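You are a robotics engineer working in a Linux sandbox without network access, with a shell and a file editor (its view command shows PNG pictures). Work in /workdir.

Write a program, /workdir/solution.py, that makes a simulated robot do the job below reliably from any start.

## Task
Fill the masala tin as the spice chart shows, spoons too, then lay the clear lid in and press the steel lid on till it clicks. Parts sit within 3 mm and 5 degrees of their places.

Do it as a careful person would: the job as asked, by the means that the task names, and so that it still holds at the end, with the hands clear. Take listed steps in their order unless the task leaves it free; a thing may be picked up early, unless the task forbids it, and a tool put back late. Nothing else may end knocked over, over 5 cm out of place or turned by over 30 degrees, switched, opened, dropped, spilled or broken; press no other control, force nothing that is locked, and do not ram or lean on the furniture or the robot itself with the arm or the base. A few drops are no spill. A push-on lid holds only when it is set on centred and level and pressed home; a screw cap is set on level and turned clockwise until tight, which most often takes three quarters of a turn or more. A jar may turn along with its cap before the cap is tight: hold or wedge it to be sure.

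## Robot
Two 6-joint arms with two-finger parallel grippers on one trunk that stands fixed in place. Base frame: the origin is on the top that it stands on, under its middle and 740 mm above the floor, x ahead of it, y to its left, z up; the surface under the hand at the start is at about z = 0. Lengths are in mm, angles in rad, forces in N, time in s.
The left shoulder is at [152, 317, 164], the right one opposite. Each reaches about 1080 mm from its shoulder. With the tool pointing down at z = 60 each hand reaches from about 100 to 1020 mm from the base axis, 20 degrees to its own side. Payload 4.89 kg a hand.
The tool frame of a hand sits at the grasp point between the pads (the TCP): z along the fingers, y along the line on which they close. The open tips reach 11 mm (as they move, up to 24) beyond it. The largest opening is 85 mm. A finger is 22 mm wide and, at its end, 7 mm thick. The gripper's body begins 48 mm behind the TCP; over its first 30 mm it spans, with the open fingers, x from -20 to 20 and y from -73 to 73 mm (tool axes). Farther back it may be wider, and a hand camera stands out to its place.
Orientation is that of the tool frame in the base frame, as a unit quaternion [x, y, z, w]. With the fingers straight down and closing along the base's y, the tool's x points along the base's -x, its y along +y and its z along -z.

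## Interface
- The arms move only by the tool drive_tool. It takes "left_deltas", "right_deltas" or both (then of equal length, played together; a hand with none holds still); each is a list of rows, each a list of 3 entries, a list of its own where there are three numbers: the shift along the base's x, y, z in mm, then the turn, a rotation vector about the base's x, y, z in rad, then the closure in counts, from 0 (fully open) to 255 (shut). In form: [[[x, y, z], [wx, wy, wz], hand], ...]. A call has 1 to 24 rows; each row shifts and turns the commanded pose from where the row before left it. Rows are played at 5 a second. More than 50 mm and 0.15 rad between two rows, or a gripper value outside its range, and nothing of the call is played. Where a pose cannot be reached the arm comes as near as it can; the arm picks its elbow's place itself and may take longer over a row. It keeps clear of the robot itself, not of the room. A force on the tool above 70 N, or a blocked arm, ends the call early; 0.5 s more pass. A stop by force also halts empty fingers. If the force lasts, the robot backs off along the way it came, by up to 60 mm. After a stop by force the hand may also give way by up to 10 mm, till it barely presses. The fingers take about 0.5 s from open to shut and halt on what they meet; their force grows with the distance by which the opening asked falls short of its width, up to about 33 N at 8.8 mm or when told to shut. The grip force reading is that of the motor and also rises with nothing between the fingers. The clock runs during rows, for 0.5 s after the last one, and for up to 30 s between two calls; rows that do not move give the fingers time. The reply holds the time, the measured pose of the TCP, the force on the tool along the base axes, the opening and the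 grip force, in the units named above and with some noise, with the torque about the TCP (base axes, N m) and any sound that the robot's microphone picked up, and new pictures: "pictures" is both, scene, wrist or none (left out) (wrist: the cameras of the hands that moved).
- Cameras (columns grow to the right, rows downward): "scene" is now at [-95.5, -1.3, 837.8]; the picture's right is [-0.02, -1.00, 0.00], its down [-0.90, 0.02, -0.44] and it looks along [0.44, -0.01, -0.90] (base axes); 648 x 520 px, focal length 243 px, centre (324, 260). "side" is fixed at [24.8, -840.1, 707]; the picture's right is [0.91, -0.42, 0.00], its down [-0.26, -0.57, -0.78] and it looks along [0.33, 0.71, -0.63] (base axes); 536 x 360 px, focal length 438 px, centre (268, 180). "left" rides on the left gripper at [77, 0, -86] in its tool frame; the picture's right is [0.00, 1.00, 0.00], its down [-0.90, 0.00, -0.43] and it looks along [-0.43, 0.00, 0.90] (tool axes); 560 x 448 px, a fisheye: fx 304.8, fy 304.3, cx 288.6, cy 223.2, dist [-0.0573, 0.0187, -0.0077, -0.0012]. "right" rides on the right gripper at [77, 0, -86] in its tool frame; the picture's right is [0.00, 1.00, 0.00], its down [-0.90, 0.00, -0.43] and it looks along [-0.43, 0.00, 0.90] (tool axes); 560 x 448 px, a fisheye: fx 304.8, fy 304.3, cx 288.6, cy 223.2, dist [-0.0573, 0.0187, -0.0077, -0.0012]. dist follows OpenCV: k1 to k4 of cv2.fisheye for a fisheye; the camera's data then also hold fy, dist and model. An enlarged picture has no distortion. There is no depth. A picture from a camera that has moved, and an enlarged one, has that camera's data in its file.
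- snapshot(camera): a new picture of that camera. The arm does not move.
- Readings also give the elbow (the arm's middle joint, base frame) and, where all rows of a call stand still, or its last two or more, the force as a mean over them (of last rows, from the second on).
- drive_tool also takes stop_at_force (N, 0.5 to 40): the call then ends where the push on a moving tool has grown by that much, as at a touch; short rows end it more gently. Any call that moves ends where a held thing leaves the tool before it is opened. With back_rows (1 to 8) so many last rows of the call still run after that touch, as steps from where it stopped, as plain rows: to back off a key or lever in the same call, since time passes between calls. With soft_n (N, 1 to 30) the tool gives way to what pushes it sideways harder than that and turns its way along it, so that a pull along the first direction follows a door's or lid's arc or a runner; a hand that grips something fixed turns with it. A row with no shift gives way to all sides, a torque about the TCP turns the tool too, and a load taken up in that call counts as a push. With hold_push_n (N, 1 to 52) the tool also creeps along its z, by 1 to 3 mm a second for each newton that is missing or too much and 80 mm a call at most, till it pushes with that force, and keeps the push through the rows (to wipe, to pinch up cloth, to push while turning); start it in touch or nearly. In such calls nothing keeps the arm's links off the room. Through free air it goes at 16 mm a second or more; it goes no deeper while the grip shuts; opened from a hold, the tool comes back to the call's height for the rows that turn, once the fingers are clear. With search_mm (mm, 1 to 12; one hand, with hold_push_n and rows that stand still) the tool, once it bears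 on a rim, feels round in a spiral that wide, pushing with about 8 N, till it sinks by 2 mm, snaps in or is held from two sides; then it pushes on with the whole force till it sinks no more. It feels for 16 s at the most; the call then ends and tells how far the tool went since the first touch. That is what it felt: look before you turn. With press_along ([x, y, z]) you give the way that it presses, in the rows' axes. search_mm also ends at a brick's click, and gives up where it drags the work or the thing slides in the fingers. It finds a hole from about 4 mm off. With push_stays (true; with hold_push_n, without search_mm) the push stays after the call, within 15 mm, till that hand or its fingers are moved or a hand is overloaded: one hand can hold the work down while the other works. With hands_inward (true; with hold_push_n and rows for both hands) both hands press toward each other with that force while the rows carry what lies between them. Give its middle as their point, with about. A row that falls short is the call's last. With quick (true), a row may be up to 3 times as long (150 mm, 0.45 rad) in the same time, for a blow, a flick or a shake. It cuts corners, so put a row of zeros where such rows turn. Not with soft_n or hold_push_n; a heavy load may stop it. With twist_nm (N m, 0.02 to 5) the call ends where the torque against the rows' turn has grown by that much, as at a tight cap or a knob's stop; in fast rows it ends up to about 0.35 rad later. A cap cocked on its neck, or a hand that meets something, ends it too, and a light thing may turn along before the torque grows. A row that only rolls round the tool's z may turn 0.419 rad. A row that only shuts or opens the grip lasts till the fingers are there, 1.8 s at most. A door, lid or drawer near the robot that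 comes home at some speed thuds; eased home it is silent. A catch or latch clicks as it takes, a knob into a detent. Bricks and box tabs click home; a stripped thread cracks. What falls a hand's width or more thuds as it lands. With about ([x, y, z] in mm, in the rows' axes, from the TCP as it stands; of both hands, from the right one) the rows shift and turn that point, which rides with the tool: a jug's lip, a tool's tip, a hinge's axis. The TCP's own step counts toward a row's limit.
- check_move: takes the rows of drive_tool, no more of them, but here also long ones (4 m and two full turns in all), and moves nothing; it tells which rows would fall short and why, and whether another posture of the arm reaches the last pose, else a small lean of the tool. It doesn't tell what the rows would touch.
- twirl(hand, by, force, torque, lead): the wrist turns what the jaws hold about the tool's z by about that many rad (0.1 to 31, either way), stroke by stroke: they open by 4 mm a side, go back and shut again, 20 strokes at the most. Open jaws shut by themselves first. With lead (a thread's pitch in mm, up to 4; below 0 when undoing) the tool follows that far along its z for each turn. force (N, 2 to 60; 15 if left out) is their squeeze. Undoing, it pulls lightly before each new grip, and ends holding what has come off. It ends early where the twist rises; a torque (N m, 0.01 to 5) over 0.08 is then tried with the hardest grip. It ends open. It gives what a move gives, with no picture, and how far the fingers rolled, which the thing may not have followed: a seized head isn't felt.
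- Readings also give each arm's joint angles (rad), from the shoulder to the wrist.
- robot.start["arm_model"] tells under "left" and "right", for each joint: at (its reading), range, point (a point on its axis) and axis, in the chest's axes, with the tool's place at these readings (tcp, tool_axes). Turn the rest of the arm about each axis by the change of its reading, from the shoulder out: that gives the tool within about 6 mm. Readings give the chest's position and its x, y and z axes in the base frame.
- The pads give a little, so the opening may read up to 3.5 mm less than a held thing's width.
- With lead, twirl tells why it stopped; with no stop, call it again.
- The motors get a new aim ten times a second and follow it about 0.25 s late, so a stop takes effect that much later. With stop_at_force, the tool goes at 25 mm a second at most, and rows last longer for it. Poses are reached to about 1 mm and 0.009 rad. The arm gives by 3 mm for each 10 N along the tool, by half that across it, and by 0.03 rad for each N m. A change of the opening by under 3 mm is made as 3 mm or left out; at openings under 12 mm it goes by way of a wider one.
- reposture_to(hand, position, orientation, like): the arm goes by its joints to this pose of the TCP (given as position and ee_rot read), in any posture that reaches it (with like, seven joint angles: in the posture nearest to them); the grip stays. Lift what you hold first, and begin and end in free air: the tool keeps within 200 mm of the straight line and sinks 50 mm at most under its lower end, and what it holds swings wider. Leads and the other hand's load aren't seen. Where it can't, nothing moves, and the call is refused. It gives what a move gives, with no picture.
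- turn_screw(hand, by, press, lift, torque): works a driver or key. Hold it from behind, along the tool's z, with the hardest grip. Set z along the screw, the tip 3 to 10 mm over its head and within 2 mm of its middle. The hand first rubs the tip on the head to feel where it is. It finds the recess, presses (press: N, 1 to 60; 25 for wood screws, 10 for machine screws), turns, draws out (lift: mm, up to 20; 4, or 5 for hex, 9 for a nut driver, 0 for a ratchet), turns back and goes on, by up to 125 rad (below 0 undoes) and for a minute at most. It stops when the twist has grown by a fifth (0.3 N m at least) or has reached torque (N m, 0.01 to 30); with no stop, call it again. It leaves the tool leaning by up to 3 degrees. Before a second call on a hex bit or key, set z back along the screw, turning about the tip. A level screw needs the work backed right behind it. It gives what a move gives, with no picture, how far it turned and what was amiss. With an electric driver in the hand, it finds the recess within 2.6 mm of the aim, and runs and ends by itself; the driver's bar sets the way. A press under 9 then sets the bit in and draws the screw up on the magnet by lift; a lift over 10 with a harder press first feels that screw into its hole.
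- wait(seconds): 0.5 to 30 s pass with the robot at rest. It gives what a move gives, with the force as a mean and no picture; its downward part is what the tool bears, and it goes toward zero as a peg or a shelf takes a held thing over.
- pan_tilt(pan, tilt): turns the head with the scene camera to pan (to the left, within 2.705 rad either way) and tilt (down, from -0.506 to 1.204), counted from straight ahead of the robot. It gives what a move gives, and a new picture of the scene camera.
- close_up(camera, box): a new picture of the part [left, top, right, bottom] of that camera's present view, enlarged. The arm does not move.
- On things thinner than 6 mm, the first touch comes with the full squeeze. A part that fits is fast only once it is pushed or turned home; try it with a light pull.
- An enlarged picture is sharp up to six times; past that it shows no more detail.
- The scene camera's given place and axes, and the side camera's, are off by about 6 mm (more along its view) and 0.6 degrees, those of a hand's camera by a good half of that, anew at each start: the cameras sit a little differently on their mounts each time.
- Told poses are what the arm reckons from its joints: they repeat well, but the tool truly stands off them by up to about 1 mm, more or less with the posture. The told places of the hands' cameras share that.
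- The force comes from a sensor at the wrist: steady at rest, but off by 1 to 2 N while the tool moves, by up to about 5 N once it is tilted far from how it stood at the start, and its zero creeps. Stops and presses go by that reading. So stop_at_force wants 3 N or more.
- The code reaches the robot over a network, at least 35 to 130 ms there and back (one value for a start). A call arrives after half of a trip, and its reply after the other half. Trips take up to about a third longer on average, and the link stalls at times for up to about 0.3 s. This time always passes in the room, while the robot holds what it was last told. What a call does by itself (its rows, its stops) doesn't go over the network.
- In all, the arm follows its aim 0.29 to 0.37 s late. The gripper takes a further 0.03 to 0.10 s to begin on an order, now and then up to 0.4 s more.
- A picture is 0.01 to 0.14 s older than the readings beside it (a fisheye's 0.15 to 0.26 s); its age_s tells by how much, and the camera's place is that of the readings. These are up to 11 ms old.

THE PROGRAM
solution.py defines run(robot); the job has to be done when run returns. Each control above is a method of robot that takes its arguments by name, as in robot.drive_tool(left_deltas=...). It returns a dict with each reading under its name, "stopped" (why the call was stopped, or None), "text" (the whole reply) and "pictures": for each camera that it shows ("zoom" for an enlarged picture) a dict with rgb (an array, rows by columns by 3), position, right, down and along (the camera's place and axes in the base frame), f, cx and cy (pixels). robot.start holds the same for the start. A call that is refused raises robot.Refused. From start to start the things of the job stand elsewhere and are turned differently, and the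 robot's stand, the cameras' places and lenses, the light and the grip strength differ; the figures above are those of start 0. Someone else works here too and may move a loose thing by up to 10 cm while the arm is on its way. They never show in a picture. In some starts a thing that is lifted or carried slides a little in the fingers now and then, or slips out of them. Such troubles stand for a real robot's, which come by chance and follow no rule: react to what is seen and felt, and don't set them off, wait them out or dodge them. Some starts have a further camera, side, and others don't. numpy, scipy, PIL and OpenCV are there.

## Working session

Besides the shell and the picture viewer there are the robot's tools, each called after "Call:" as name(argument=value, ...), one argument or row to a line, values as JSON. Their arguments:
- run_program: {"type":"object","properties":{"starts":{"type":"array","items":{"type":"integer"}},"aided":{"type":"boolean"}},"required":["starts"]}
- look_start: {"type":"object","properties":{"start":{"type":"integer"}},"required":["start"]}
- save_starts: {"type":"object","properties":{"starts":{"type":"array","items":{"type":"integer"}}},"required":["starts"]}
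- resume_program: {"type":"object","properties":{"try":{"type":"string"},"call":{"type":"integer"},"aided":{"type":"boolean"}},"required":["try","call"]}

Start 0 reads:
time_s: 0.0
left_position: [471.9, 608.1, 286.8]
left_ee_rot: [-0.002, 1.0, -0.003, -0.002]
left_force: [0.0, 0.0, 0.0]
left_wrist_torque: [0.0, 0.0, 0.0]
left_grip_width: 85.1
left_gripper_force: 0.1
left_joint angles: [-0.73, -0.127, 0.0, 1.843, 1.709, 1.569, -0.726]
left_elbow: [24.0, 379.1, 586.2]
right_position: [385.1, 50.9, 324.9]
right_ee_rot: [0.0, 1.0, 0.0, 0.0]
right_force: [0.0, 0.0, 0.0]
right_wrist_torque: [0.0, 0.0, 0.0]
right_grip_width: 85.1
right_gripper_force: 0.1
right_joint angles: [0.731, 0.152, 0.0, 1.463, 1.614, 1.571, 0.731]
right_elbow: [102.9, -372.0, 584.1]
chest position: [-0.0, 0.0, 164.0]
chest axes: [[1.0, -0.0004, 0.0], [0.0004, 1.0, 0.0], [0.0, 0.0, 1.0]]
head pan, tilt: [-0.021, 1.117]
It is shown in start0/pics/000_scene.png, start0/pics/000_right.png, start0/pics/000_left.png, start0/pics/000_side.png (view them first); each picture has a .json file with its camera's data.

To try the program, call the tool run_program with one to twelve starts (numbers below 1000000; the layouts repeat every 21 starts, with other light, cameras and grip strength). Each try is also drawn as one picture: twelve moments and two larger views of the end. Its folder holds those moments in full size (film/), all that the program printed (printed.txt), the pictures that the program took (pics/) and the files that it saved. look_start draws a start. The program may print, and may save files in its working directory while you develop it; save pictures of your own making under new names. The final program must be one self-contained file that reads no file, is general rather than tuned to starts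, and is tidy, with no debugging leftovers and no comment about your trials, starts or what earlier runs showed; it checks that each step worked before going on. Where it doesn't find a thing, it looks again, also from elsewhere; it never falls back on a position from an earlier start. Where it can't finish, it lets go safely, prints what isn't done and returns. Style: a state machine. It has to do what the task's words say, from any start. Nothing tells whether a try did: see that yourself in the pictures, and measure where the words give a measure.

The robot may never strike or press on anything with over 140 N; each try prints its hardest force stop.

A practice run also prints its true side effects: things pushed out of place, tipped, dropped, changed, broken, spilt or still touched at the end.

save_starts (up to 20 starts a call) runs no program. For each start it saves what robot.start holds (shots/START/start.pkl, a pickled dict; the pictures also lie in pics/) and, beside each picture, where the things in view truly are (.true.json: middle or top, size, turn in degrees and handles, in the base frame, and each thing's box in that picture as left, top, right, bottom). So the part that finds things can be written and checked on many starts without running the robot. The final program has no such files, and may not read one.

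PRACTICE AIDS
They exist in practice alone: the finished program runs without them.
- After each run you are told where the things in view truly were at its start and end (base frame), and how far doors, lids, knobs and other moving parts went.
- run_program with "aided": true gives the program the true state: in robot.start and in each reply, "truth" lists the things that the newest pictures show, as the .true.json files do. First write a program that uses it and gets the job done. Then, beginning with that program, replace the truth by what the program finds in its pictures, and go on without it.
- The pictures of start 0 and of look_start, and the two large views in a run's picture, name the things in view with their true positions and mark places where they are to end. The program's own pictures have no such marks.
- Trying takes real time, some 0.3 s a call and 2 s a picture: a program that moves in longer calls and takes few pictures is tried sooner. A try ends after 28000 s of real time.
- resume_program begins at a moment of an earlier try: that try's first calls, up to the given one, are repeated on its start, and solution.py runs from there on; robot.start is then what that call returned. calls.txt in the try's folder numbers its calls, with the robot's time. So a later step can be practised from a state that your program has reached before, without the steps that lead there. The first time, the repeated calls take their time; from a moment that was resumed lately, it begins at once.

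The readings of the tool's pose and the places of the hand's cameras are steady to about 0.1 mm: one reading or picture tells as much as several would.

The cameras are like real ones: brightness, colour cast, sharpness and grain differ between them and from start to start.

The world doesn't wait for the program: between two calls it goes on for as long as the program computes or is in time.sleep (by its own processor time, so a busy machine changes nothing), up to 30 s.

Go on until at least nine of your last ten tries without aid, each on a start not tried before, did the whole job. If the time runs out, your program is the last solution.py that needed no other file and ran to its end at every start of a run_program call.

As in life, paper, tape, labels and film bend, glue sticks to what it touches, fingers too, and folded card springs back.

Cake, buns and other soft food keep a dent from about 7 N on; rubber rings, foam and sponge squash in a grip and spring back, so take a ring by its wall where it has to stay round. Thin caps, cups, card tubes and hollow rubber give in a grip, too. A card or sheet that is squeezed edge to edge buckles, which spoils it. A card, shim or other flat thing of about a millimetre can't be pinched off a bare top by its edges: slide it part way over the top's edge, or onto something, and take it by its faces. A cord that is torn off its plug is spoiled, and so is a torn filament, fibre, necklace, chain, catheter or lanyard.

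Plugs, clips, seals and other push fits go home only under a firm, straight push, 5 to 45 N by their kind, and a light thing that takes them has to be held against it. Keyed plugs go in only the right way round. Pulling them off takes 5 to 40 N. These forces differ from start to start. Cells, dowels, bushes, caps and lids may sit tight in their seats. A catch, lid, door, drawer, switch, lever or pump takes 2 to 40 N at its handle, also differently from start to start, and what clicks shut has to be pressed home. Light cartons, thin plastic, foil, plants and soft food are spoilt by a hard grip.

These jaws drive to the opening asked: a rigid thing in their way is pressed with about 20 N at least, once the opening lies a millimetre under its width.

```bash
cd /workdir; ls -laR . | head -50; cat start0/pics/*.json | head -100; nproc; free -g
```

```text
.:
total 16
drwxr-xr-x  4 agent agent 4096 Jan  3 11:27 .
drwxr-xr-x 22 root  root  4096 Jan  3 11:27 ..
drwxr-xr-x  2 agent agent 4096 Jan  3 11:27 pics
drwxr-xr-x  3 agent agent 4096 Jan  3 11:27 start0

./pics:
total 8
drwxr-xr-x 2 agent agent 4096 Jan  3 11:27 .
drwxr-xr-x 4 agent agent 4096 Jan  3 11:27 ..

./start0:
total 12
drwxr-xr-x 3 agent agent 4096 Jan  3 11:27 .
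drwxr-xr-x 4 agent agent 4096 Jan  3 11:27 ..
drwxr-xr-x 2 agent agent 4096 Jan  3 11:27 pics

./start0/pics:
total 1396
drwxr-xr-x 2 agent agent   4096 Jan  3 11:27 .
drwxr-xr-x 3 agent agent   4096 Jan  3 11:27 ..
-rw-r--r-- 1 agent agent    271 Jan  1  1970 000_left.json
-rw-r--r-- 1 agent agent 323482 Jan  1  1970 000_left.png
-rw-r--r-- 1 agent agent    266 Jan  1  1970 000_right.json
-rw-r--r-- 1 agent agent 334598 Jan  1  1970 000_right.png
-rw-r--r-- 1 agent agent    192 Jan  1  1970 000_scene.json
-rw-r--r-- 1 agent agent 474732 Jan  1  1970 000_scene.png
-rw-r--r-- 1 agent agent    195 Jan  1  1970 000_side.json
-rw-r--r-- 1 agent agent 267465 Jan  1  1970 000_side.png
{"position": [395.7, 607.8, 373.0], "right": [-0.0013, 1.0, -0.0036], "down": [0.9042, 0.0028, 0.4272], "along": [0.4272, -0.0027, -0.9041], "f": 304.8, "cx": 288.6, "cy": 223.2, "fy": 304.3, "dist": [-0.0573, 0.0187, -0.0077, -0.0012], "model": "fisheye", "age_s": 0.18}{"position": [310.7, 50.6, 410.1], "right": [0.0028, 1.0, 0.0013], "down": [0.9024, -0.0031, 0.4308], "along": [0.4308, 0.0, -0.9024], "f": 304.8, "cx": 288.6, "cy": 223.2, "fy": 304.3, "dist": [-0.0573, 0.0187, -0.0077, -0.0012], "model": "fisheye", "age_s": 0.196}{"position": [-95.5, -1.3, 837.8], "right": [-0.0211, -0.9998, 0.0], "down": [-0.8988, 0.019, -0.438], "along": [0.4379, -0.0092, -0.899], "f": 242.8, "cx": 324.0, "cy": 260.0, "age_s": 0.041}{"position": [24.8, -840.1, 707.0], "right": [0.9069, -0.4213, 0.0], "down": [-0.2649, -0.5701, -0.7777], "along": [0.3277, 0.7053, -0.6286], "f": 437.5, "cx": 268.0, "cy": 180.0, "age_s": 0.093}2
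               total        used        free      shared  buff/cache   available
Mem:               3           0           3           0           0           3
Swap:              0           0           0
```

View /workdir/start0/pics/000_scene.png

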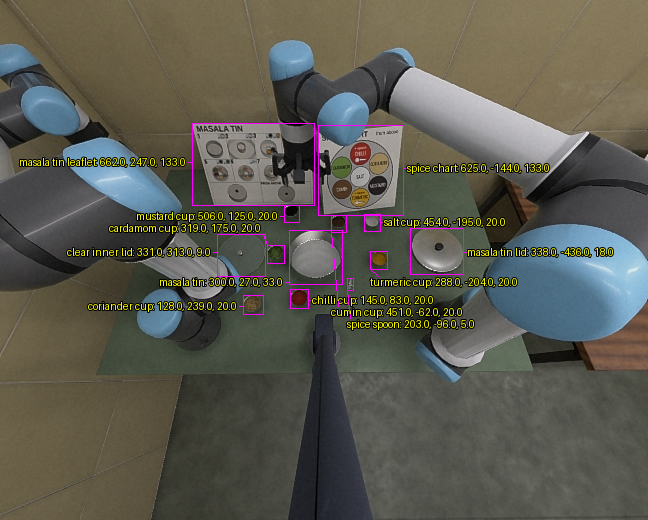

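View /workdir/start0/pics/000_right.png

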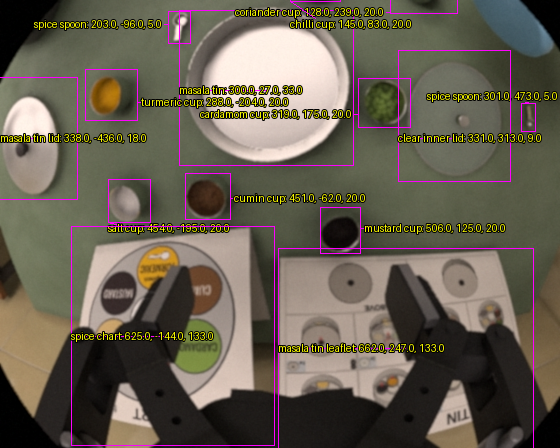

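View /workdir/start0/pics/000_left.png

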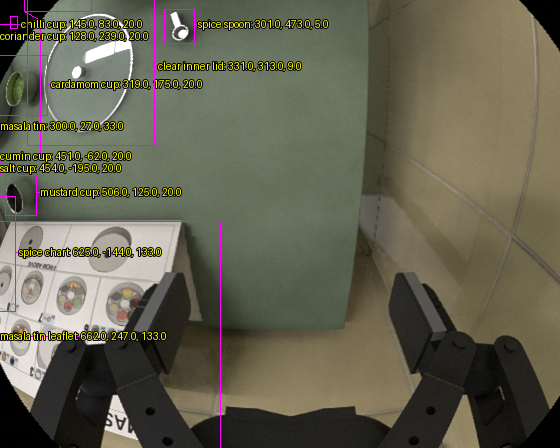

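View /workdir/start0/pics/000_side.png

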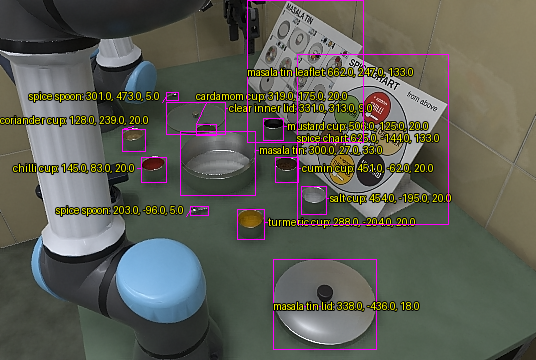

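Call:
save_starts(
  starts=[0,1,2,3,4,5,6,7,8,9,10,11,12,13,14,15,16,17,18,19],
)

```text
shots/0: start.pkl, pics/000_scene.true.json, pics/000_right.true.json, pics/000_left.true.json, pics/000_side.true.json
shots/1: start.pkl, pics/000_scene.true.json, pics/000_right.true.json, pics/000_left.true.json, pics/000_side.true.json
shots/2: start.pkl, pics/000_scene.true.json, pics/000_right.true.json, pics/000_left.true.json, pics/000_side.true.json
shots/3: start.pkl, pics/000_scene.true.json, pics/000_right.true.json, pics/000_left.true.json, pics/000_side.true.json
shots/4: start.pkl, pics/000_scene.true.json, pics/000_right.true.json, pics/000_left.true.json, pics/000_side.true.json
shots/5: start.pkl, pics/000_scene.true.json, pics/000_right.true.json, pics/000_left.true.json, pics/000_side.true.json
shots/6: start.pkl, pics/000_scene.true.json, pics/000_right.true.json, pics/000_left.true.json, pics/000_side.true.json
shots/7: start.pkl, pics/000_scene.true.json, pics/000_right.true.json, pics/000_left.true.json, pics/000_side.true.json
shots/8: start.pkl, pics/000_scene.true.json, pics/000_right.true.json, pics/000_left.true.json, pics/000_side.true.json
shots/9: start.pkl, pics/000_scene.true.json, pics/000_right.true.json, pics/000_left.true.json, pics/000_side.true.json
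shots/10: start.pkl, pics/000_scene.true.json, pics/000_right.true.json, pics/000_left.true.json, pics/000_side.true.json
shots/11: start.pkl, pics/000_scene.true.json, pics/000_right.true.json, pics/000_left.true.json, pics/000_side.true.json
shots/12: start.pkl, pics/000_scene.true.json, pics/000_right.true.json, pics/000_left.true.json, pics/000_side.true.json
shots/13: start.pkl, pics/000_scene.true.json, pics/000_right.true.json, pics/000_left.true.json, pics/000_side.true.json
shots/14: start.pkl, pics/000_scene.true.json, pics/000_right.true.json, pics/000_left.true.json, pics/000_side.true.json
shots/15: start.pkl, pics/000_scene.true.json, pics/000_right.true.json, pics/000_left.true.json, pics/000_side.true.json
shots/16: start.pkl, pics/000_scene.true.json, pics/000_right.true.json, pics/000_left.true.json, pics/000_side.true.json
shots/17: start.pkl, pics/000_scene.true.json, pics/000_right.true.json, pics/000_left.true.json, pics/000_side.true.json
shots/18: start.pkl, pics/000_scene.true.json, pics/000_right.true.json, pics/000_left.true.json, pics/000_side.true.json
shots/19: start.pkl, pics/000_scene.true.json, pics/000_right.true.json, pics/000_left.true.json, pics/000_side.true.json
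```

```bash
cd /workdir; ls shots/0 shots/0/pics; cat shots/0/pics/000_scene.true.json; echo; cat shots/0/pics/000_left.true.json; python3 -c "
import pickle
s=pickle.load(open('shots/0/start.pkl','rb'))
for k,v in s.items():
    if k=='pictures':
        for c,p in v.items(): print(c,{a:(b if a!='rgb' else b.shape) for a,b in p.items()})
    else: print(k,v)
"; python3 --version; python3 -c "import cv2,scipy,numpy;print(cv2.__version__,scipy.__version__,numpy.__version__)"; pip list 2>/dev/null
```

```text
shots/0:
pics
start.pkl

shots/0/pics:
000_left.json
000_left.png
000_left.true.json
000_right.json
000_right.png
000_right.true.json
000_scene.json
000_scene.png
000_scene.true.json
000_side.json
000_side.png
000_side.true.json
{"time_s": 0.0, "things": [{"name": "masala tin", "centre": [300.0, 27.0, 33.0], "size": [190.0, 190.0, 66.0], "yaw": -90.0, "tilt": 0, "foot_top_z": [0.0, 66.0], "box": [289, 230, 342, 284]}, {"name": "salt cup", "centre": [454.0, -195.0, 20.0], "size": [58.0, 58.0, 40.0], "yaw": -123.0, "tilt": 0, "foot_top_z": [0.0, 40.0], "box": [364, 214, 380, 231]}, {"name": "turmeric cup", "centre": [288.0, -204.0, 20.0], "size": [58.0, 58.0, 40.0], "yaw": -134.0, "tilt": 0, "foot_top_z": [0.0, 40.0], "box": [370, 251, 387, 269]}, {"name": "mustard cup", "centre": [506.0, 125.0, 20.0], "size": [58.0, 58.0, 40.0], "yaw": -104.0, "tilt": 0, "foot_top_z": [0.0, 40.0], "box": [284, 205, 299, 222]}, {"name": "coriander cup", "centre": [128.0, 239.0, 20.0], "size": [58.0, 58.0, 40.0], "yaw": -9.0, "tilt": 0, "foot_top_z": [0.0, 40.0], "box": [243, 295, 263, 314]}, {"name": "chilli cup", "centre": [145.0, 83.0, 20.0], "size": [58.0, 58.0, 40.0], "yaw": -47.0, "tilt": 0, "foot_top_z": [0.0, 40.0], "box": [290, 289, 308, 308]}, {"name": "cardamom cup", "centre":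 [319.0, 175.0, 20.0], "size": [58.0, 58.0, 40.0], "yaw": 91.0, "tilt": 0, "foot_top_z": [0.0, 40.0], "box": [267, 245, 284, 263]}, {"name": "cumin cup", "centre": [451.0, -62.0, 20.0], "size": [58.0, 58.0, 40.0], "yaw": -159.0, "tilt": 0, "foot_top_z": [0.0, 40.0], "box": [331, 215, 346, 232]}, {"name": "spice spoon", "centre": [203.0, -96.0, 5.0], "size": [42.0, 20.0, 10.0], "yaw": -8.0, "tilt": 0, "foot_top_z": [0.0, 11.0], "box": [347, 278, 353, 290]}, {"name": "spice spoon", "centre": [301.0, 473.0, 5.0], "size": [42.0, 20.0, 10.0], "yaw": -162.0, "tilt": 0, "foot_top_z": [0.0, 11.0]}, {"name": "clear inner lid", "centre": [331.0, 313.0, 9.0], "size": [181.0, 181.0, 18.0], "yaw": -179.0, "tilt": 0, "foot_top_z": [0.0, 18.0], "box": [217, 234, 265, 276]}, {"name": "masala tin lid", "centre": [338.0, -436.0, 18.0], "size": [198.0, 198.0, 36.0], "yaw": 4.0, "tilt": 0, "foot_top_z": [0.0, 36.0], "box": [410, 228, 463, 274]}, {"name": "spice chart", "centre": [625.0, -144.0, 133.0], "size": [300.0, 193.0, 265.0], "yaw": -83.0, "tilt": 0, "foot_top_z": [0.0, 265.0], "box": [318, 125, 403, 215]}, {"name": "masala tin leaflet", "centre": [662.0, 247.0, 133.0], "size": [420.0, 193.0, 265.0], "yaw": -90.0, "tilt": 0, "foot_top_z": [0.0, 265.0], "box": [192, 123, 314, 205]}]}
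{"time_s": 0.0, "things": [{"name": "masala tin", "centre": [300.0, 27.0, 33.0], "size": [190.0, 190.0, 66.0], "yaw": -90.0, "tilt": 0, "foot_top_z": [0.0, 66.0], "box": [-30, 24, 40, 153]}, {"name": "salt cup", "centre": [454.0, -195.0, 20.0], "size": [58.0, 58.0, 40.0], "yaw": -123.0, "tilt": 0, "foot_top_z": [0.0, 40.0], "box": [-34, 181, -32, 190]}, {"name": "turmeric cup", "centre": [288.0, -204.0, 20.0], "size": [58.0, 58.0, 40.0], "yaw": -134.0, "tilt": 0, "foot_top_z": [0.0, 40.0]}, {"name": "mustard cup", "centre": [506.0, 125.0, 20.0], "size": [58.0, 58.0, 40.0], "yaw": -104.0, "tilt": 0, "foot_top_z": [0.0, 40.0], "box": [5, 175, 36, 215]}, {"name": "coriander cup", "centre": [128.0, 239.0, 20.0], "size": [58.0, 58.0, 40.0], "yaw": -9.0, "tilt": 0, "foot_top_z": [0.0, 40.0], "box": [24, -55, 91, 11]}, {"name": "chilli cup", "centre": [145.0, 83.0, 20.0], "size": [58.0, 58.0, 40.0], "yaw": -47.0, "tilt": 0, "foot_top_z": [0.0, 40.0], "box": [10, 16, 17, 28]}, {"name": "cardamom cup", "centre": [319.0, 175.0, 20.0], "size": [58.0, 58.0, 40.0], "yaw": 91.0, "tilt": 0, "foot_top_z": [0.0, 40.0], "box": [-2, 55, 47, 115]}, {"name": "cumin cup", "centre": [451.0, -62.0, 20.0], "size": [58.0, 58.0, 40.0], "yaw": -159.0, "tilt": 0, "foot_top_z": [0.0, 40.0], "box": [-35, 159, -12, 194]}, {"name": "spice spoon", "centre": [203.0, -96.0, 5.0], "size": [42.0, 20.0, 10.0], "yaw": -8.0, "tilt": 0, "foot_top_z": [0.0, 11.0]}, {"name": "spice spoon", "centre": [301.0, 473.0, 5.0], "size": [42.0, 20.0, 10.0], "yaw": -162.0, "tilt": 0, "foot_top_z": [0.0, 11.0], "box": [164, 9, 194, 43]}, {"name": "clear inner lid", "centre": [331.0, 313.0, 9.0], "size": [181.0, 181.0, 18.0], "yaw": -179.0, "tilt": 0, "foot_top_z": [0.0, 18.0], "box": [27, -7, 154, 145]}, {"name": "masala tin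 lid", "centre": [338.0, -436.0, 18.0], "size": [198.0, 198.0, 36.0], "yaw": 4.0, "tilt": 0, "foot_top_z": [0.0, 36.0]}, {"name": "spice chart", "centre": [625.0, -144.0, 133.0], "size": [300.0, 193.0, 265.0], "yaw": -83.0, "tilt": 0, "foot_top_z": [0.0, 265.0], "box": [-35, 196, 15, 311]}, {"name": "masala tin leaflet", "centre": [662.0, 247.0, 133.0], "size": [420.0, 193.0, 265.0], "yaw": -90.0, "tilt": 0, "foot_top_z": [0.0, 265.0], "box": [-36, 221, 220, 456]}]}stopped None
text time_s: 0.0
left_position: [471.9, 608.1, 286.8]
left_ee_rot: [-0.002, 1.0, -0.003, -0.002]
left_force: [0.0, 0.0, 0.0]
left_wrist_torque: [0.0, 0.0, 0.0]
left_grip_width: 85.1
left_gripper_force: 0.1
left_joint angles: [-0.73, -0.127, 0.0, 1.843, 1.709, 1.569, -0.726]
left_elbow: [24.0, 379.1, 586.2]
right_position: [385.1, 50.9, 324.9]
right_ee_rot: [0.0, 1.0, 0.0, 0.0]
right_force: [0.0, 0.0, 0.0]
right_wrist_torque: [0.0, 0.0, 0.0]
right_grip_width: 85.1
right_gripper_force: 0.1
right_joint angles: [0.731, 0.152, 0.0, 1.463, 1.614, 1.571, 0.731]
right_elbow: [102.9, -372.0, 584.1]
chest position: [-0.0, 0.0, 164.0]
chest axes: [[1.0, -0.0004, 0.0], [0.0004, 1.0, 0.0], [0.0, 0.0, 1.0]]
head pan, tilt: [-0.021, 1.117]
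time_s 0.0
left_position [471.9, 608.1, 286.8]
left_ee_rot [-0.002, 1.0, -0.003, -0.002]
left_force [0.0, 0.0, 0.0]
left_wrist_torque [0.0, 0.0, 0.0]
left_grip_width 85.1
left_gripper_force 0.1
left_joint angles [-0.73, -0.127, 0.0, 1.843, 1.709, 1.569, -0.726]
left_elbow [24.0, 379.1, 586.2]
right_position [385.1, 50.9, 324.9]
right_ee_rot [0.0, 1.0, 0.0, 0.0]
right_force [0.0, 0.0, 0.0]
right_wrist_torque [0.0, 0.0, 0.0]
right_grip_width 85.1
right_gripper_force 0.1
right_joint angles [0.731, 0.152, 0.0, 1.463, 1.614, 1.571, 0.731]
right_elbow [102.9, -372.0, 584.1]
chest position [-0.0, 0.0, 164.0]
chest axes [[1.0, -0.0004, 0.0], [0.0004, 1.0, 0.0], [0.0, 0.0, 1.0]]
head pan, tilt [-0.021, 1.117]
scene {'position': array([-95.5,  -1.3, 837.8]), 'right': array([-0.0211, -0.9998,  0.    ]), 'down': array([-0.8988,  0.019 , -0.438 ]), 'along': array([ 0.4379, -0.0092, -0.899 ]), 'f': 242.8, 'cx': 324.0, 'cy': 260.0, 'age_s': 0.041, 'rgb': (520, 648, 3)}
right {'position': array([310.7,  50.6, 410.1]), 'right': array([0.0028, 1.    , 0.0013]), 'down': array([ 0.9024, -0.0031,  0.4308]), 'along': array([ 0.4308,  0.    , -0.9024]), 'f': 304.8, 'cx': 288.6, 'cy': 223.2, 'fy': 304.3, 'dist': array([-0.0573,  0.0187, -0.0077, -0.0012]), 'model': 'fisheye', 'age_s': 0.196, 'rgb': (448, 560, 3)}
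left {'position': array([395.7, 607.8, 373. ]), 'right': array([-0.0013,  1.    , -0.0036]), 'down': array([0.9042, 0.0028, 0.4272]), 'along': array([ 0.4272, -0.0027, -0.9041]), 'f': 304.8, 'cx': 288.6, 'cy': 223.2, 'fy': 304.3, 'dist': array([-0.0573,  0.0187, -0.0077, -0.0012]), 'model': 'fisheye', 'age_s': 0.18, 'rgb': (448, 560, 3)}
side {'position': array([  24.8, -840.1,  707. ]), 'right': array([ 0.9069, -0.4213,  0.    ]), 'down': array([-0.2649, -0.5701, -0.7777]), 'along': array([ 0.3277,  0.7053, -0.6286]), 'f': 437.5, 'cx': 268.0, 'cy': 180.0, 'age_s': 0.093, 'rgb': (360, 536, 3)}
arm_model {'left': {'at': [-0.73007, -0.12828, 0.0, 1.8422, 1.70868, 1.5694, -0.72606], 'range': [[-2.96706, 2.96706], [-1.65806, 1.95477], [0.0, 0.0], [0.03491, 2.86234], [-1.15192, 4.76475], [-2.96706, 2.96706], [-3.05433, 3.05433]], 'point': [[60.0, 420.0, 0.0], [152.0, 317.2, 0.0], [152.0, 317.2, 0.0], [24.2, 378.5, 421.5], [313.3, 637.3, 365.6], [398.0, 542.7, 365.6], [472.2, 608.9, 265.1]], 'axis': [[0.0, 0.0, -1.0], [-0.667, 0.7451, 0.0], [0.0, 0.0, 0.0], [-0.667, 0.7451, 0.0], [0.667, -0.7451, 0.0], [0.7451, 0.667, -0.0054], [0.0031, 0.0046, 1.0]], 'slides': [False, False, False, False, False, False, False], 'tcp': [471.7, 608.3, 123.0], 'tool_axes': [[-1.0, -0.004, 0.0031], [-0.004, 1.0, -0.0046], [-0.0031, -0.0046, -1.0]]}, 'right': {'at': [0.73042, 0.15254, 0.0, 1.46189, 1.61495, 1.57132, 0.73059], 'range': [[-2.96706, 2.96706], [-1.65806, 1.95477], [0.0, 0.0], [0.03491, 2.86234], [-1.15192, 4.76475], [-2.96706, 2.96706], [-3.05433, 3.05433]], 'point': [[60.0, -420.0, 0.0], [-32.1, -317.2, 0.0], [-32.1, -317.2, 0.0], [103.4, -371.7, 420.1], [395.1, -110.4, 403.0], [310.4, -15.8, 403.0], [385.0, 50.9, 303.1]], 'axis': [[0.0, 0.0, 1.0], [-0.6672, 0.7449, 0.0], [0.0, 0.0, 0.0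], [-0.6672, 0.7449, 0.0], [0.6672, -0.7449, 0.0], [-0.7449, -0.6672, -0.0006], [0.0009, 0.0, -1.0]], 'slides': [False, False, False, False, False, False, False], 'tcp': [385.1, 50.9, 161.0], 'tool_axes': [[-1.0, 0.0002, -0.0009], [0.0002, 1.0, 0.0], [0.0009, 0.0, -1.0]]}}
Python 3.13.15
4.12.0 1.16.1 2.3.5
```

Call:
save_starts(
  starts=[20,21,22,23,24,25,26,27,28,29,30,31,32,33,34,35,36,37,38,39],
)

```text
shots/20: start.pkl, pics/000_scene.true.json, pics/000_right.true.json, pics/000_left.true.json, pics/000_side.true.json
shots/21: start.pkl, pics/000_scene.true.json, pics/000_right.true.json, pics/000_left.true.json, pics/000_side.true.json
shots/22: start.pkl, pics/000_scene.true.json, pics/000_right.true.json, pics/000_left.true.json, pics/000_side.true.json
shots/23: start.pkl, pics/000_scene.true.json, pics/000_right.true.json, pics/000_left.true.json, pics/000_side.true.json
shots/24: start.pkl, pics/000_scene.true.json, pics/000_right.true.json, pics/000_left.true.json, pics/000_side.true.json
shots/25: start.pkl, pics/000_scene.true.json, pics/000_right.true.json, pics/000_left.true.json, pics/000_side.true.json
shots/26: start.pkl, pics/000_scene.true.json, pics/000_right.true.json, pics/000_left.true.json, pics/000_side.true.json
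shots/27: start.pkl, pics/000_scene.true.json, pics/000_right.true.json, pics/000_left.true.json, pics/000_side.true.json
shots/28: start.pkl, pics/000_scene.true.json, pics/000_right.true.json, pics/000_left.true.json, pics/000_side.true.json
shots/29: start.pkl, pics/000_scene.true.json, pics/000_right.true.json, pics/000_left.true.json, pics/000_side.true.json
shots/30: start.pkl, pics/000_scene.true.json, pics/000_right.true.json, pics/000_left.true.json, pics/000_side.true.json
shots/31: start.pkl, pics/000_scene.true.json, pics/000_right.true.json, pics/000_left.true.json, pics/000_side.true.json
shots/32: start.pkl, pics/000_scene.true.json, pics/000_right.true.json, pics/000_left.true.json, pics/000_side.true.json
shots/33: start.pkl, pics/000_scene.true.json, pics/000_right.true.json, pics/000_left.true.json, pics/000_side.true.json
shots/34: start.pkl, pics/000_scene.true.json, pics/000_right.true.json, pics/000_left.true.json, pics/000_side.true.json
shots/35: start.pkl, pics/000_scene.true.json, pics/000_right.true.json, pics/000_left.true.json, pics/000_side.true.json
shots/36: start.pkl, pics/000_scene.true.json, pics/000_right.true.json, pics/000_left.true.json, pics/000_side.true.json
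shots/37: start.pkl, pics/000_scene.true.json, pics/000_right.true.json, pics/000_left.true.json, pics/000_side.true.json
shots/38: start.pkl, pics/000_scene.true.json, pics/000_right.true.json, pics/000_left.true.json, pics/000_side.true.json
shots/39: start.pkl, pics/000_scene.true.json, pics/000_right.true.json, pics/000_left.true.json, pics/000_side.true.json
```

```bash
cd /workdir; mkdir -p dev v; cat > dev/lay.py <<'E'
import json,glob,pickle
for s in range(40):
    T={}
    L=[]
    for f in glob.glob(f'shots/{s}/pics/*.true.json'):
        for t in json.load(open(f))['things']:
            k=(t['name'],tuple(t['centre']))
            T[k]=t
    st=pickle.load(open(f'shots/{s}/start.pkl','rb'))
    print('---',s,list(st['pictures']),st['left_position'],st['right_position'],st['chest position'],st['head pan, tilt'])
    if s<22:
      for k,t in sorted(T.items()):
        print('   ',t['name'],t['centre'],t['size'],t['yaw'],t['tilt'],t['foot_top_z'],{a:b for a,b in t.items() if a not in('name','centre','size','yaw','tilt','foot_top_z','box')} or '')
E
python3 dev/lay.py > v/lay.txt; head -150 v/lay.txt
```

```text
--- 0 ['scene', 'right', 'left', 'side'] [471.9, 608.1, 286.8] [385.1, 50.9, 324.9] [-0.0, 0.0, 164.0] [-0.021, 1.117]
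    cardamom cup [319.0, 175.0, 20.0] [58.0, 58.0, 40.0] 91.0 0 [0.0, 40.0] 
    chilli cup [145.0, 83.0, 20.0] [58.0, 58.0, 40.0] -47.0 0 [0.0, 40.0] 
    clear inner lid [331.0, 313.0, 9.0] [181.0, 181.0, 18.0] -179.0 0 [0.0, 18.0] 
    coriander cup [128.0, 239.0, 20.0] [58.0, 58.0, 40.0] -9.0 0 [0.0, 40.0] 
    cumin cup [451.0, -62.0, 20.0] [58.0, 58.0, 40.0] -159.0 0 [0.0, 40.0] 
    masala tin [300.0, 27.0, 33.0] [190.0, 190.0, 66.0] -90.0 0 [0.0, 66.0] 
    masala tin leaflet [662.0, 247.0, 133.0] [420.0, 193.0, 265.0] -90.0 0 [0.0, 265.0] 
    masala tin lid [338.0, -436.0, 18.0] [198.0, 198.0, 36.0] 4.0 0 [0.0, 36.0] 
    mustard cup [506.0, 125.0, 20.0] [58.0, 58.0, 40.0] -104.0 0 [0.0, 40.0] 
    salt cup [454.0, -195.0, 20.0] [58.0, 58.0, 40.0] -123.0 0 [0.0, 40.0] 
    spice chart [625.0, -144.0, 133.0] [300.0, 193.0, 265.0] -83.0 0 [0.0, 265.0] 
    spice spoon [203.0, -96.0, 5.0] [42.0, 20.0, 10.0] -8.0 0 [0.0, 11.0] 
    spice spoon [301.0, 473.0, 5.0] [42.0, 20.0, 10.0] -162.0 0 [0.0, 11.0] 
    turmeric cup [288.0, -204.0, 20.0] [58.0, 58.0, 40.0] -134.0 0 [0.0, 40.0] 
--- 1 ['scene', 'right', 'left', 'side'] [463.4, 625.2, 310.3] [474.0, 8.9, 268.0] [-0.0, -0.1, 163.9] [0.288, 1.21]
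    cardamom cup [222.0, 0.0, 20.0] [58.0, 58.0, 40.0] 123.0 0 [0.0, 40.0] 
    chilli cup [214.0, 345.0, 20.0] [58.0, 58.0, 40.0] -109.0 0 [0.0, 40.0] 
    clear inner lid [246.0, 589.0, 9.0] [181.0, 181.0, 18.0] 83.0 0 [0.0, 18.0] 
    coriander cup [445.0, 171.0, 20.0] [58.0, 58.0, 40.0] 36.0 0 [0.0, 40.0] 
    cumin cup [362.0, -2.0, 20.0] [58.0, 58.0, 40.0] 158.0 0 [0.0, 40.0] 
    masala tin [276.0, 186.0, 33.0] [190.0, 190.0, 66.0] -96.0 0 [0.0, 66.0] 
    masala tin leaflet [653.0, 424.0, 133.0] [420.0, 193.0, 265.0] -93.0 0 [0.0, 265.0] 
    masala tin lid [90.0, -210.0, 18.0] [198.0, 198.0, 36.0] 163.0 0 [0.0, 36.0] 
    mustard cup [420.0, 549.0, 20.0] [58.0, 58.0, 40.0] 149.0 0 [0.0, 40.0] 
    salt cup [292.0, -178.0, 20.0] [58.0, 58.0, 40.0] 54.0 0 [0.0, 40.0] 
    spice chart [583.0, -80.0, 133.0] [300.0, 193.0, 265.0] -91.0 0 [0.0, 265.0] 
    spice spoon [382.0, 412.0, 5.0] [42.0, 20.0, 10.0] 160.0 0 [0.0, 11.0] 
    spice spoon [480.0, 447.0, 5.0] [42.0, 20.0, 10.0] -5.0 0 [0.0, 11.0] 
    turmeric cup [109.0, 22.0, 20.0] [58.0, 58.0, 40.0] -161.0 0 [0.0, 40.0] 
--- 2 ['scene', 'right', 'left', 'side'] [366.8, 528.4, 274.6] [386.1, 43.3, 321.0] [-0.0, 0.0, 164.1] [0.115, 1.136]
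    cardamom cup [428.0, 36.0, 20.0] [58.0, 58.0, 40.0] -141.0 0 [0.0, 40.0] 
    chilli cup [553.0, 457.0, 20.0] [58.0, 58.0, 40.0] 115.0 0 [0.0, 40.0] 
    clear inner lid [329.0, 421.0, 9.0] [181.0, 181.0, 18.0] -109.0 0 [0.0, 18.0] 
    coriander cup [109.0, 280.0, 20.0] [58.0, 58.0, 40.0] -41.0 0 [0.0, 40.0] 
    cumin cup [192.0, -31.0, 20.0] [58.0, 58.0, 40.0] -10.0 0 [0.0, 40.0] 
    masala tin [293.0, 140.0, 33.0] [190.0, 190.0, 66.0] -101.0 0 [0.0, 66.0] 
    masala tin leaflet [695.0, 326.0, 133.0] [420.0, 193.0, 265.0] -104.0 0 [0.0, 265.0] 
    masala tin lid [176.0, -214.0, 18.0] [198.0, 198.0, 36.0] 147.0 0 [0.0, 36.0] 
    mustard cup [465.0, 570.0, 20.0] [58.0, 58.0, 40.0] -35.0 0 [0.0, 40.0] 
    salt cup [298.0, -62.0, 20.0] [58.0, 58.0, 40.0] -100.0 0 [0.0, 40.0] 
    spice chart [570.0, -189.0, 133.0] [300.0, 193.0, 265.0] -99.0 0 [0.0, 265.0] 
    spice spoon [352.0, 588.0, 5.0] [42.0, 20.0, 10.0] 171.0 0 [0.0, 11.0] 
    spice spoon [477.0, 200.0, 5.0] [42.0, 20.0, 10.0] 28.0 0 [0.0, 11.0] 
    turmeric cup [429.0, -82.0, 20.0] [58.0, 58.0, 40.0] 62.0 0 [0.0, 40.0] 
--- 3 ['scene', 'right', 'left', 'side'] [492.8, 636.5, 254.8] [474.7, -17.1, 358.1] [-0.1, -0.2, 164.2] [0.297, 1.141]
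    cardamom cup [251.0, -29.0, 20.0] [58.0, 58.0, 40.0] -134.0 0 [0.0, 40.0] 
    chilli cup [298.0, 338.0, 20.0] [58.0, 58.0, 40.0] -19.0 0 [0.0, 40.0] 
    clear inner lid [330.0, 583.0, 9.0] [181.0, 181.0, 18.0] 9.0 0 [0.0, 18.0] 
    coriander cup [180.0, 245.0, 20.0] [58.0, 58.0, 40.0] 160.0 0 [0.0, 40.0] 
    cumin cup [114.0, 3.0, 20.0] [58.0, 58.0, 40.0] -112.0 0 [0.0, 40.0] 
    masala tin [331.0, 136.0, 33.0] [190.0, 190.0, 66.0] 171.0 0 [0.0, 66.0] 
    masala tin leaflet [683.0, 342.0, 133.0] [420.0, 193.0, 265.0] -103.0 0 [0.0, 265.0] 
    masala tin lid [141.0, -189.0, 18.0] [198.0, 198.0, 36.0] 172.0 0 [0.0, 36.0] 
    mustard cup [513.0, 319.0, 20.0] [58.0, 58.0, 40.0] 83.0 0 [0.0, 40.0] 
    salt cup [368.0, -52.0, 20.0] [58.0, 58.0, 40.0] -60.0 0 [0.0, 40.0] 
    spice chart [592.0, -114.0, 133.0] [300.0, 193.0, 265.0] -110.0 0 [0.0, 265.0] 
    spice spoon [440.0, 314.0, 5.0] [42.0, 20.0, 10.0] -160.0 0 [0.0, 11.0] 
    spice spoon [528.0, 449.0, 5.0] [42.0, 20.0, 10.0] 25.0 0 [0.0, 11.0] 
    turmeric cup [136.0, 87.0, 20.0] [58.0, 58.0, 40.0] 75.0 0 [0.0, 40.0] 
--- 4 ['scene', 'right', 'left', 'side'] [625.1, 283.1, 309.9] [570.0, -196.5, 249.9] [0.1, -0.2, 164.0] [-0.22, 1.157]
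    cardamom cup [84.0, -262.0, 20.0] [58.0, 58.0, 40.0] -175.0 0 [0.0, 40.0] 
    chilli cup [131.0, 18.0, 20.0] [58.0, 58.0, 40.0] -52.0 0 [0.0, 40.0] 
    clear inner lid [313.0, 323.0, 9.0] [181.0, 181.0, 18.0] -93.0 0 [0.0, 18.0] 
    coriander cup [280.0, 106.0, 20.0] [58.0, 58.0, 40.0] 109.0 0 [0.0, 40.0] 
    cumin cup [463.0, -86.0, 20.0] [58.0, 58.0, 40.0] 122.0 0 [0.0, 40.0] 
    masala tin [301.0, -101.0, 33.0] [190.0, 190.0, 66.0] -97.0 0 [0.0, 66.0] 
    masala tin leaflet [675.0, 82.0, 133.0] [420.0, 193.0, 265.0] -99.0 0 [0.0, 265.0] 
    masala tin lid [272.0, -481.0, 18.0] [198.0, 198.0, 36.0] -31.0 0 [0.0, 36.0] 
    mustard cup [524.0, 183.0, 20.0] [58.0, 58.0, 40.0] -78.0 0 [0.0, 40.0] 
    salt cup [460.0, -239.0, 20.0] [58.0, 58.0, 40.0] -72.0 0 [0.0, 40.0] 
    spice chart [628.0, -311.0, 133.0] [300.0, 193.0, 265.0] -95.0 0 [0.0, 265.0] 
    spice spoon [375.0, 125.0, 5.0] [42.0, 20.0, 10.0] 14.0 0 [0.0, 11.0] 
    spice spoon [470.0, 321.0, 5.0] [42.0, 20.0, 10.0] 68.0 0 [0.0, 11.0] 
    turmeric cup [75.0, -132.0, 20.0] [58.0, 58.0, 40.0] -169.0 0 [0.0, 40.0] 
--- 5 ['scene', 'right', 'left', 'side'] [524.9, 197.4, 318.9] [652.4, -364.8, 315.0] [-0.0, -0.0, 163.9] [-0.106, 1.131]
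    cardamom cup [373.0, -224.0, 20.0] [58.0, 58.0, 40.0] -79.0 0 [0.0, 40.0] 
    chilli cup [481.0, 276.0, 20.0] [58.0, 58.0, 40.0] -88.0 0 [0.0, 40.0] 
    clear inner lid [290.0, 345.0, 9.0] [181.0, 181.0, 18.0] 65.0 0 [0.0, 18.0] 
    coriander cup [278.0, 169.0, 20.0] [58.0, 58.0, 40.0] 123.0 0 [0.0, 40.0] 
    cumin cup [486.0, -172.0, 20.0] [58.0, 58.0, 40.0] 144.0 0 [0.0, 40.0] 
    masala tin [290.0, -43.0, 33.0] [190.0, 190.0, 66.0] -86.0 0 [0.0, 66.0] 
    masala tin leaflet [640.0, 213.0, 133.0] [420.0, 193.0, 265.0] -89.0 0 [0.0, 265.0] 
    masala tin lid [296.0, -487.0, 18.0] [198.0, 198.0, 36.0] -7.0 0 [0.0, 36.0] 
    mustard cup [95.0, -77.0, 20.0] [58.0, 58.0, 40.0] 0.0 0 [0.0, 40.0] 
    salt cup [157.0, -217.0, 20.0] [58.0, 58.0, 40.0] -146.0 0 [0.0, 40.0] 
    spice chart [650.0, -177.0, 133.0] [300.0, 193.0, 265.0] -91.0 0 [0.0, 265.0] 
    spice spoon [442.0, -40.0, 5.0] [42.0, 20.0, 10.0] 99.0 0 [0.0, 11.0] 
    spice spoon [450.0, 213.0, 5.0] [42.0, 20.0, 10.0] -5.0 0 [0.0, 11.0] 
    turmeric cup [483.0, -339.0, 20.0] [58.0, 58.0, 40.0] 112.0 0 [0.0, 40.0] 
--- 6 ['scene', 'right', 'left', 'side'] [548.0, 119.6, 320.5] [627.0, -425.2, 314.9] [-0.2, 0.1, 164.1] [-0.11, 1.126]
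    cardamom cup [395.0, -272.0, 20.0] [58.0, 58.0, 40.0] 29.0 0 [0.0, 40.0] 
    chilli cup [283.0, 96.0, 20.0] [58.0, 58.0, 40.0] -71.0 0 [0.0, 40.0] 
    clear inner lid [255.0, 258.0, 9.0] [181.0, 181.0, 18.0] -88.0 0 [0.0, 18.0] 
    coriander cup [499.0, -58.0, 20.0] [58.0, 58.0, 40.0] -69.0 0 [0.0, 40.0] 
    cumin cup [509.0, -178.0, 20.0] [58.0, 58.0, 40.0] -173.0 0 [0.0, 40.0] 
    masala tin [331.0, -83.0, 33.0] [190.0, 190.0, 66.0] -83.0 0 [0.0, 66.0] 
    masala tin leaflet [650.0, 195.0, 133.0] [420.0, 193.0, 265.0] -82.0 0 [0.0, 265.0] 
    masala tin lid [369.0, -473.0, 18.0] [198.0, 198.0, 36.0] 20.0 0 [0.0, 36.0] 
    mustard cup [513.0, 75.0, 20.0] [58.0, 58.0, 40.0] -97.0 0 [0.0, 40.0] 
    salt cup [544.0, -323.0, 20.0] [58.0, 58.0, 40.0] 146.0 0 [0.0, 40.0] 
    spice chart [721.0, -186.0, 133.0] [300.0, 193.0, 265.0] -81.0 0 [0.0, 265.0] 
    spice spoon [380.0, 67.0, 5.0] [42.0, 20.0, 10.0] -85.0 0 [0.0, 11.0] 
    spice spoon [390.0, 257.0, 5.0] [42.0, 20.0, 10.0] -92.0 0 [0.0, 11.0] 
    turmeric cup [173.0, -221.0, 20.0] [58.0, 58.0, 40.0] -150.0 0 [0.0, 40.0] 
--- 7 ['scene', 'right', 'left', 'side'] [475.5, 561.9, 256.3] [470.1, 66.7, 261.1] [-0.0, -0.0, 164.0] [0.22, 1.166]
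    cardamom cup [203.0, 281.0, 20.0] [58.0, 58.0, 40.0] -121.0 0 [0.0, 40.0] 
    chilli cup [490.0, 4.0, 20.0] [58.0, 58.0, 40.0] -156.0 0 [0.0, 40.0] 
    clear inner lid [261.0, 479.0, 9.0] [181.0, 181.0, 18.0] -119.0 0 [0.0, 18.0] 
    coriander cup [345.0, 292.0, 20.0] [58.0, 58.0, 40.0] 177.0 0 [0.0, 40.0] 
    cumin cup [442.0, -280.0, 20.0] [58.0, 58.0, 40.0] 46.0 0 [0.0, 40.0] 
    masala tin [299.0, 49.0, 33.0] [190.0, 190.0, 66.0] -95.0 0 [0.0, 66.0] 
    masala tin leaflet [660.0, 272.0, 133.0] [420.0, 193.0, 265.0] -96.0 0 [0.0, 265.0] 
    masala tin lid [193.0, -239.0, 18.0] [198.0, 198.0, 36.0] 21.0 0 [0.0, 36.0] 
    mustard cup [441.0, 328.0, 20.0] [58.0, 58.0, 40.0] 73.0 0 [0.0, 40.0] 
    salt cup [401.0, -116.0, 20.0] [58.0, 58.0, 40.0] 27.0 0 [0.0, 40.0] 
    spice chart [639.0, -151.0, 133.0] [300.0, 193.0, 265.0] -95.0 0 [0.0, 265.0] 
    spice spoon [428.0, 429.0, 5.0] [42.0, 20.0, 10.0] -91.0 0 [0.0, 11.0] 
    spice spoon [446.0, 88.0, 5.0] [42.0, 20.0, 10.0] -114.0 0 [0.0, 11.0] 
    turmeric cup [130.0, -31.0, 20.0] [58.0, 58.0, 40.0] -118.0 0 [0.0, 40.0] 
--- 8 ['scene', 'right', 'left', 'side'] [409.7, 519.9, 280.7] [388.1, 20.5, 333.9] [0.1, 0.0, 163.9] [0.253, 1.152]
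    cardamom cup [442.0, 38.0, 20.0] [58.0, 58.0, 40.0] -109.0 0 [0.0, 40.0] 
    chilli cup [131.0, 291.0, 20.0] [58.0, 58.0, 40.0] -55.0 0 [0.0, 40.0] 
    clear inner lid [362.0, 490.0, 9.0] [181.0, 181.0, 18.0] -61.0 0 [0.0, 18.0] 
    coriander cup [442.0, 159.0, 20.0] [58.0, 58.0, 40.0] 14.0 0 [0.0, 40.0] 
    cumin cup [293.0, -82.0, 20.0] [58.0, 58.0, 40.0] 179.0 0 [0.0, 40.0] 
    masala tin [266.0, 82.0, 33.0] [190.0, 190.0, 66.0] -105.0 0 [0.0, 66.0] 
    masala tin leaflet [678.0, 250.0, 133.0] [420.0, 193.0, 265.0] -106.0 0 [0.0, 265.0] 
    masala tin lid [46.0, -204.0, 18.0] [198.0, 198.0, 36.0] -10.0 0 [0.0, 36.0] 
    mustard cup [404.0, 278.0, 20.0] [58.0, 58.0, 40.0] -102.0 0 [0.0, 40.0] 
    salt cup [385.0, -144.0, 20.0] [58.0, 58.0, 40.0] 12.0 0 [0.0, 40.0] 
    spice chart [567.0, -133.0, 133.0] [300.0, 193.0, 265.0] -102.0 0 [0.0, 265.0] 
    spice spoon [433.0, -35.0, 5.0] [42.0, 20.0, 10.0] -47.0 0 [0.0, 11.0] 
    spice spoon [510.0, 403.0, 5.0] [42.0, 20.0, 10.0] -122.0 0 [0.0, 11.0] 
    turmeric cup [103.0, 158.0, 20.0] [58.0, 58.0, 40.0] -51.0 0 [0.0, 40.0] 
--- 9 ['scene', 'right', 'left', 'side'] [426.6, 436.1, 301.1] [384.5, 55.0, 318.9] [-0.0, 0.1, 164.1] [0.093, 1.164]
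    cardamom cup [255.0, -62.0, 20.0] [58.0, 58.0, 40.0] -117.0 0 [0.0, 40.0] 
    chilli cup [150.0, 269.0, 20.0] [58.0, 58.0, 40.0] -124.0 0 [0.0, 40.0] 
    clear inner lid [254.0, 419.0, 9.0] [181.0, 181.0, 18.0] 93.0 0 [0.0, 18.0] 
    coriander cup [432.0, 86.0, 20.0] [58.0, 58.0, 40.0] -45.0 0 [0.0, 40.0] 
    cumin cup [420.0, -10.0, 20.0] [58.0, 58.0, 40.0] 112.0 0 [0.0, 40.0] 
    masala tin [276.0, 108.0, 33.0] [190.0, 190.0, 66.0] -92.0 0 [0.0, 66.0] 
    masala tin leaflet [642.0, 368.0, 133.0] [420.0, 193.0, 265.0] -89.0 0 [0.0, 265.0] 
    masala tin lid [154.0, -241.0, 18.0] [198.0, 198.0, 36.0] 94.0 0 [0.0, 36.0] 
    mustard cup [346.0, 258.0, 20.0] [58.0, 58.0, 40.0] -136.0 0 [0.0, 40.0] 
    salt cup [432.0, -108.0, 20.0] [58.0, 58.0, 40.0] 103.0 0 [0.0, 40.0] 
    spice chart [596.0, -30.0, 133.0] [300.0, 193.0, 265.0] -97.0 0 [0.0, 265.0] 
    spice spoon [427.0, 210.0, 5.0] [42.0, 20.0, 10.0] 100.0 0 [0.0, 11.0] 
    spice spoon [434.0, 426.0, 5.0] [42.0, 20.0, 10.0] -16.0 0 [0.0, 11.0] 
    turmeric cup [101.0, 4.0, 20.0] [58.0, 58.0, 40.0] 42.0 0 [0.0, 40.0] 
```

```bash
cd /workdir; cat > dev/mont.py <<'E'
import sys,pickle,numpy as np,cv2
ims=[]
for s in range(21):
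    st=pickle.load(open(f'shots/{s}/start.pkl','rb'))
    im=st['pictures']['scene']['rgb'][80:380,100:560]
    im=cv2.cvtColor(im,cv2.COLOR_RGB2BGR).copy()
    cv2.putText(im,str(s),(5,20),0,.7,(0,255,255),2)
    ims.append(im)
for n,(a,b) in enumerate([(0,12),(12,21)]):
    x=ims[a:b]
    rows=[np.hstack(x[i:i+3]) for i in range(0,len(x),3)]
    cv2.imwrite(f'v/m{n}.png',np.vstack(rows))
E
python3 dev/mont.py
```

```text
(no output)
```

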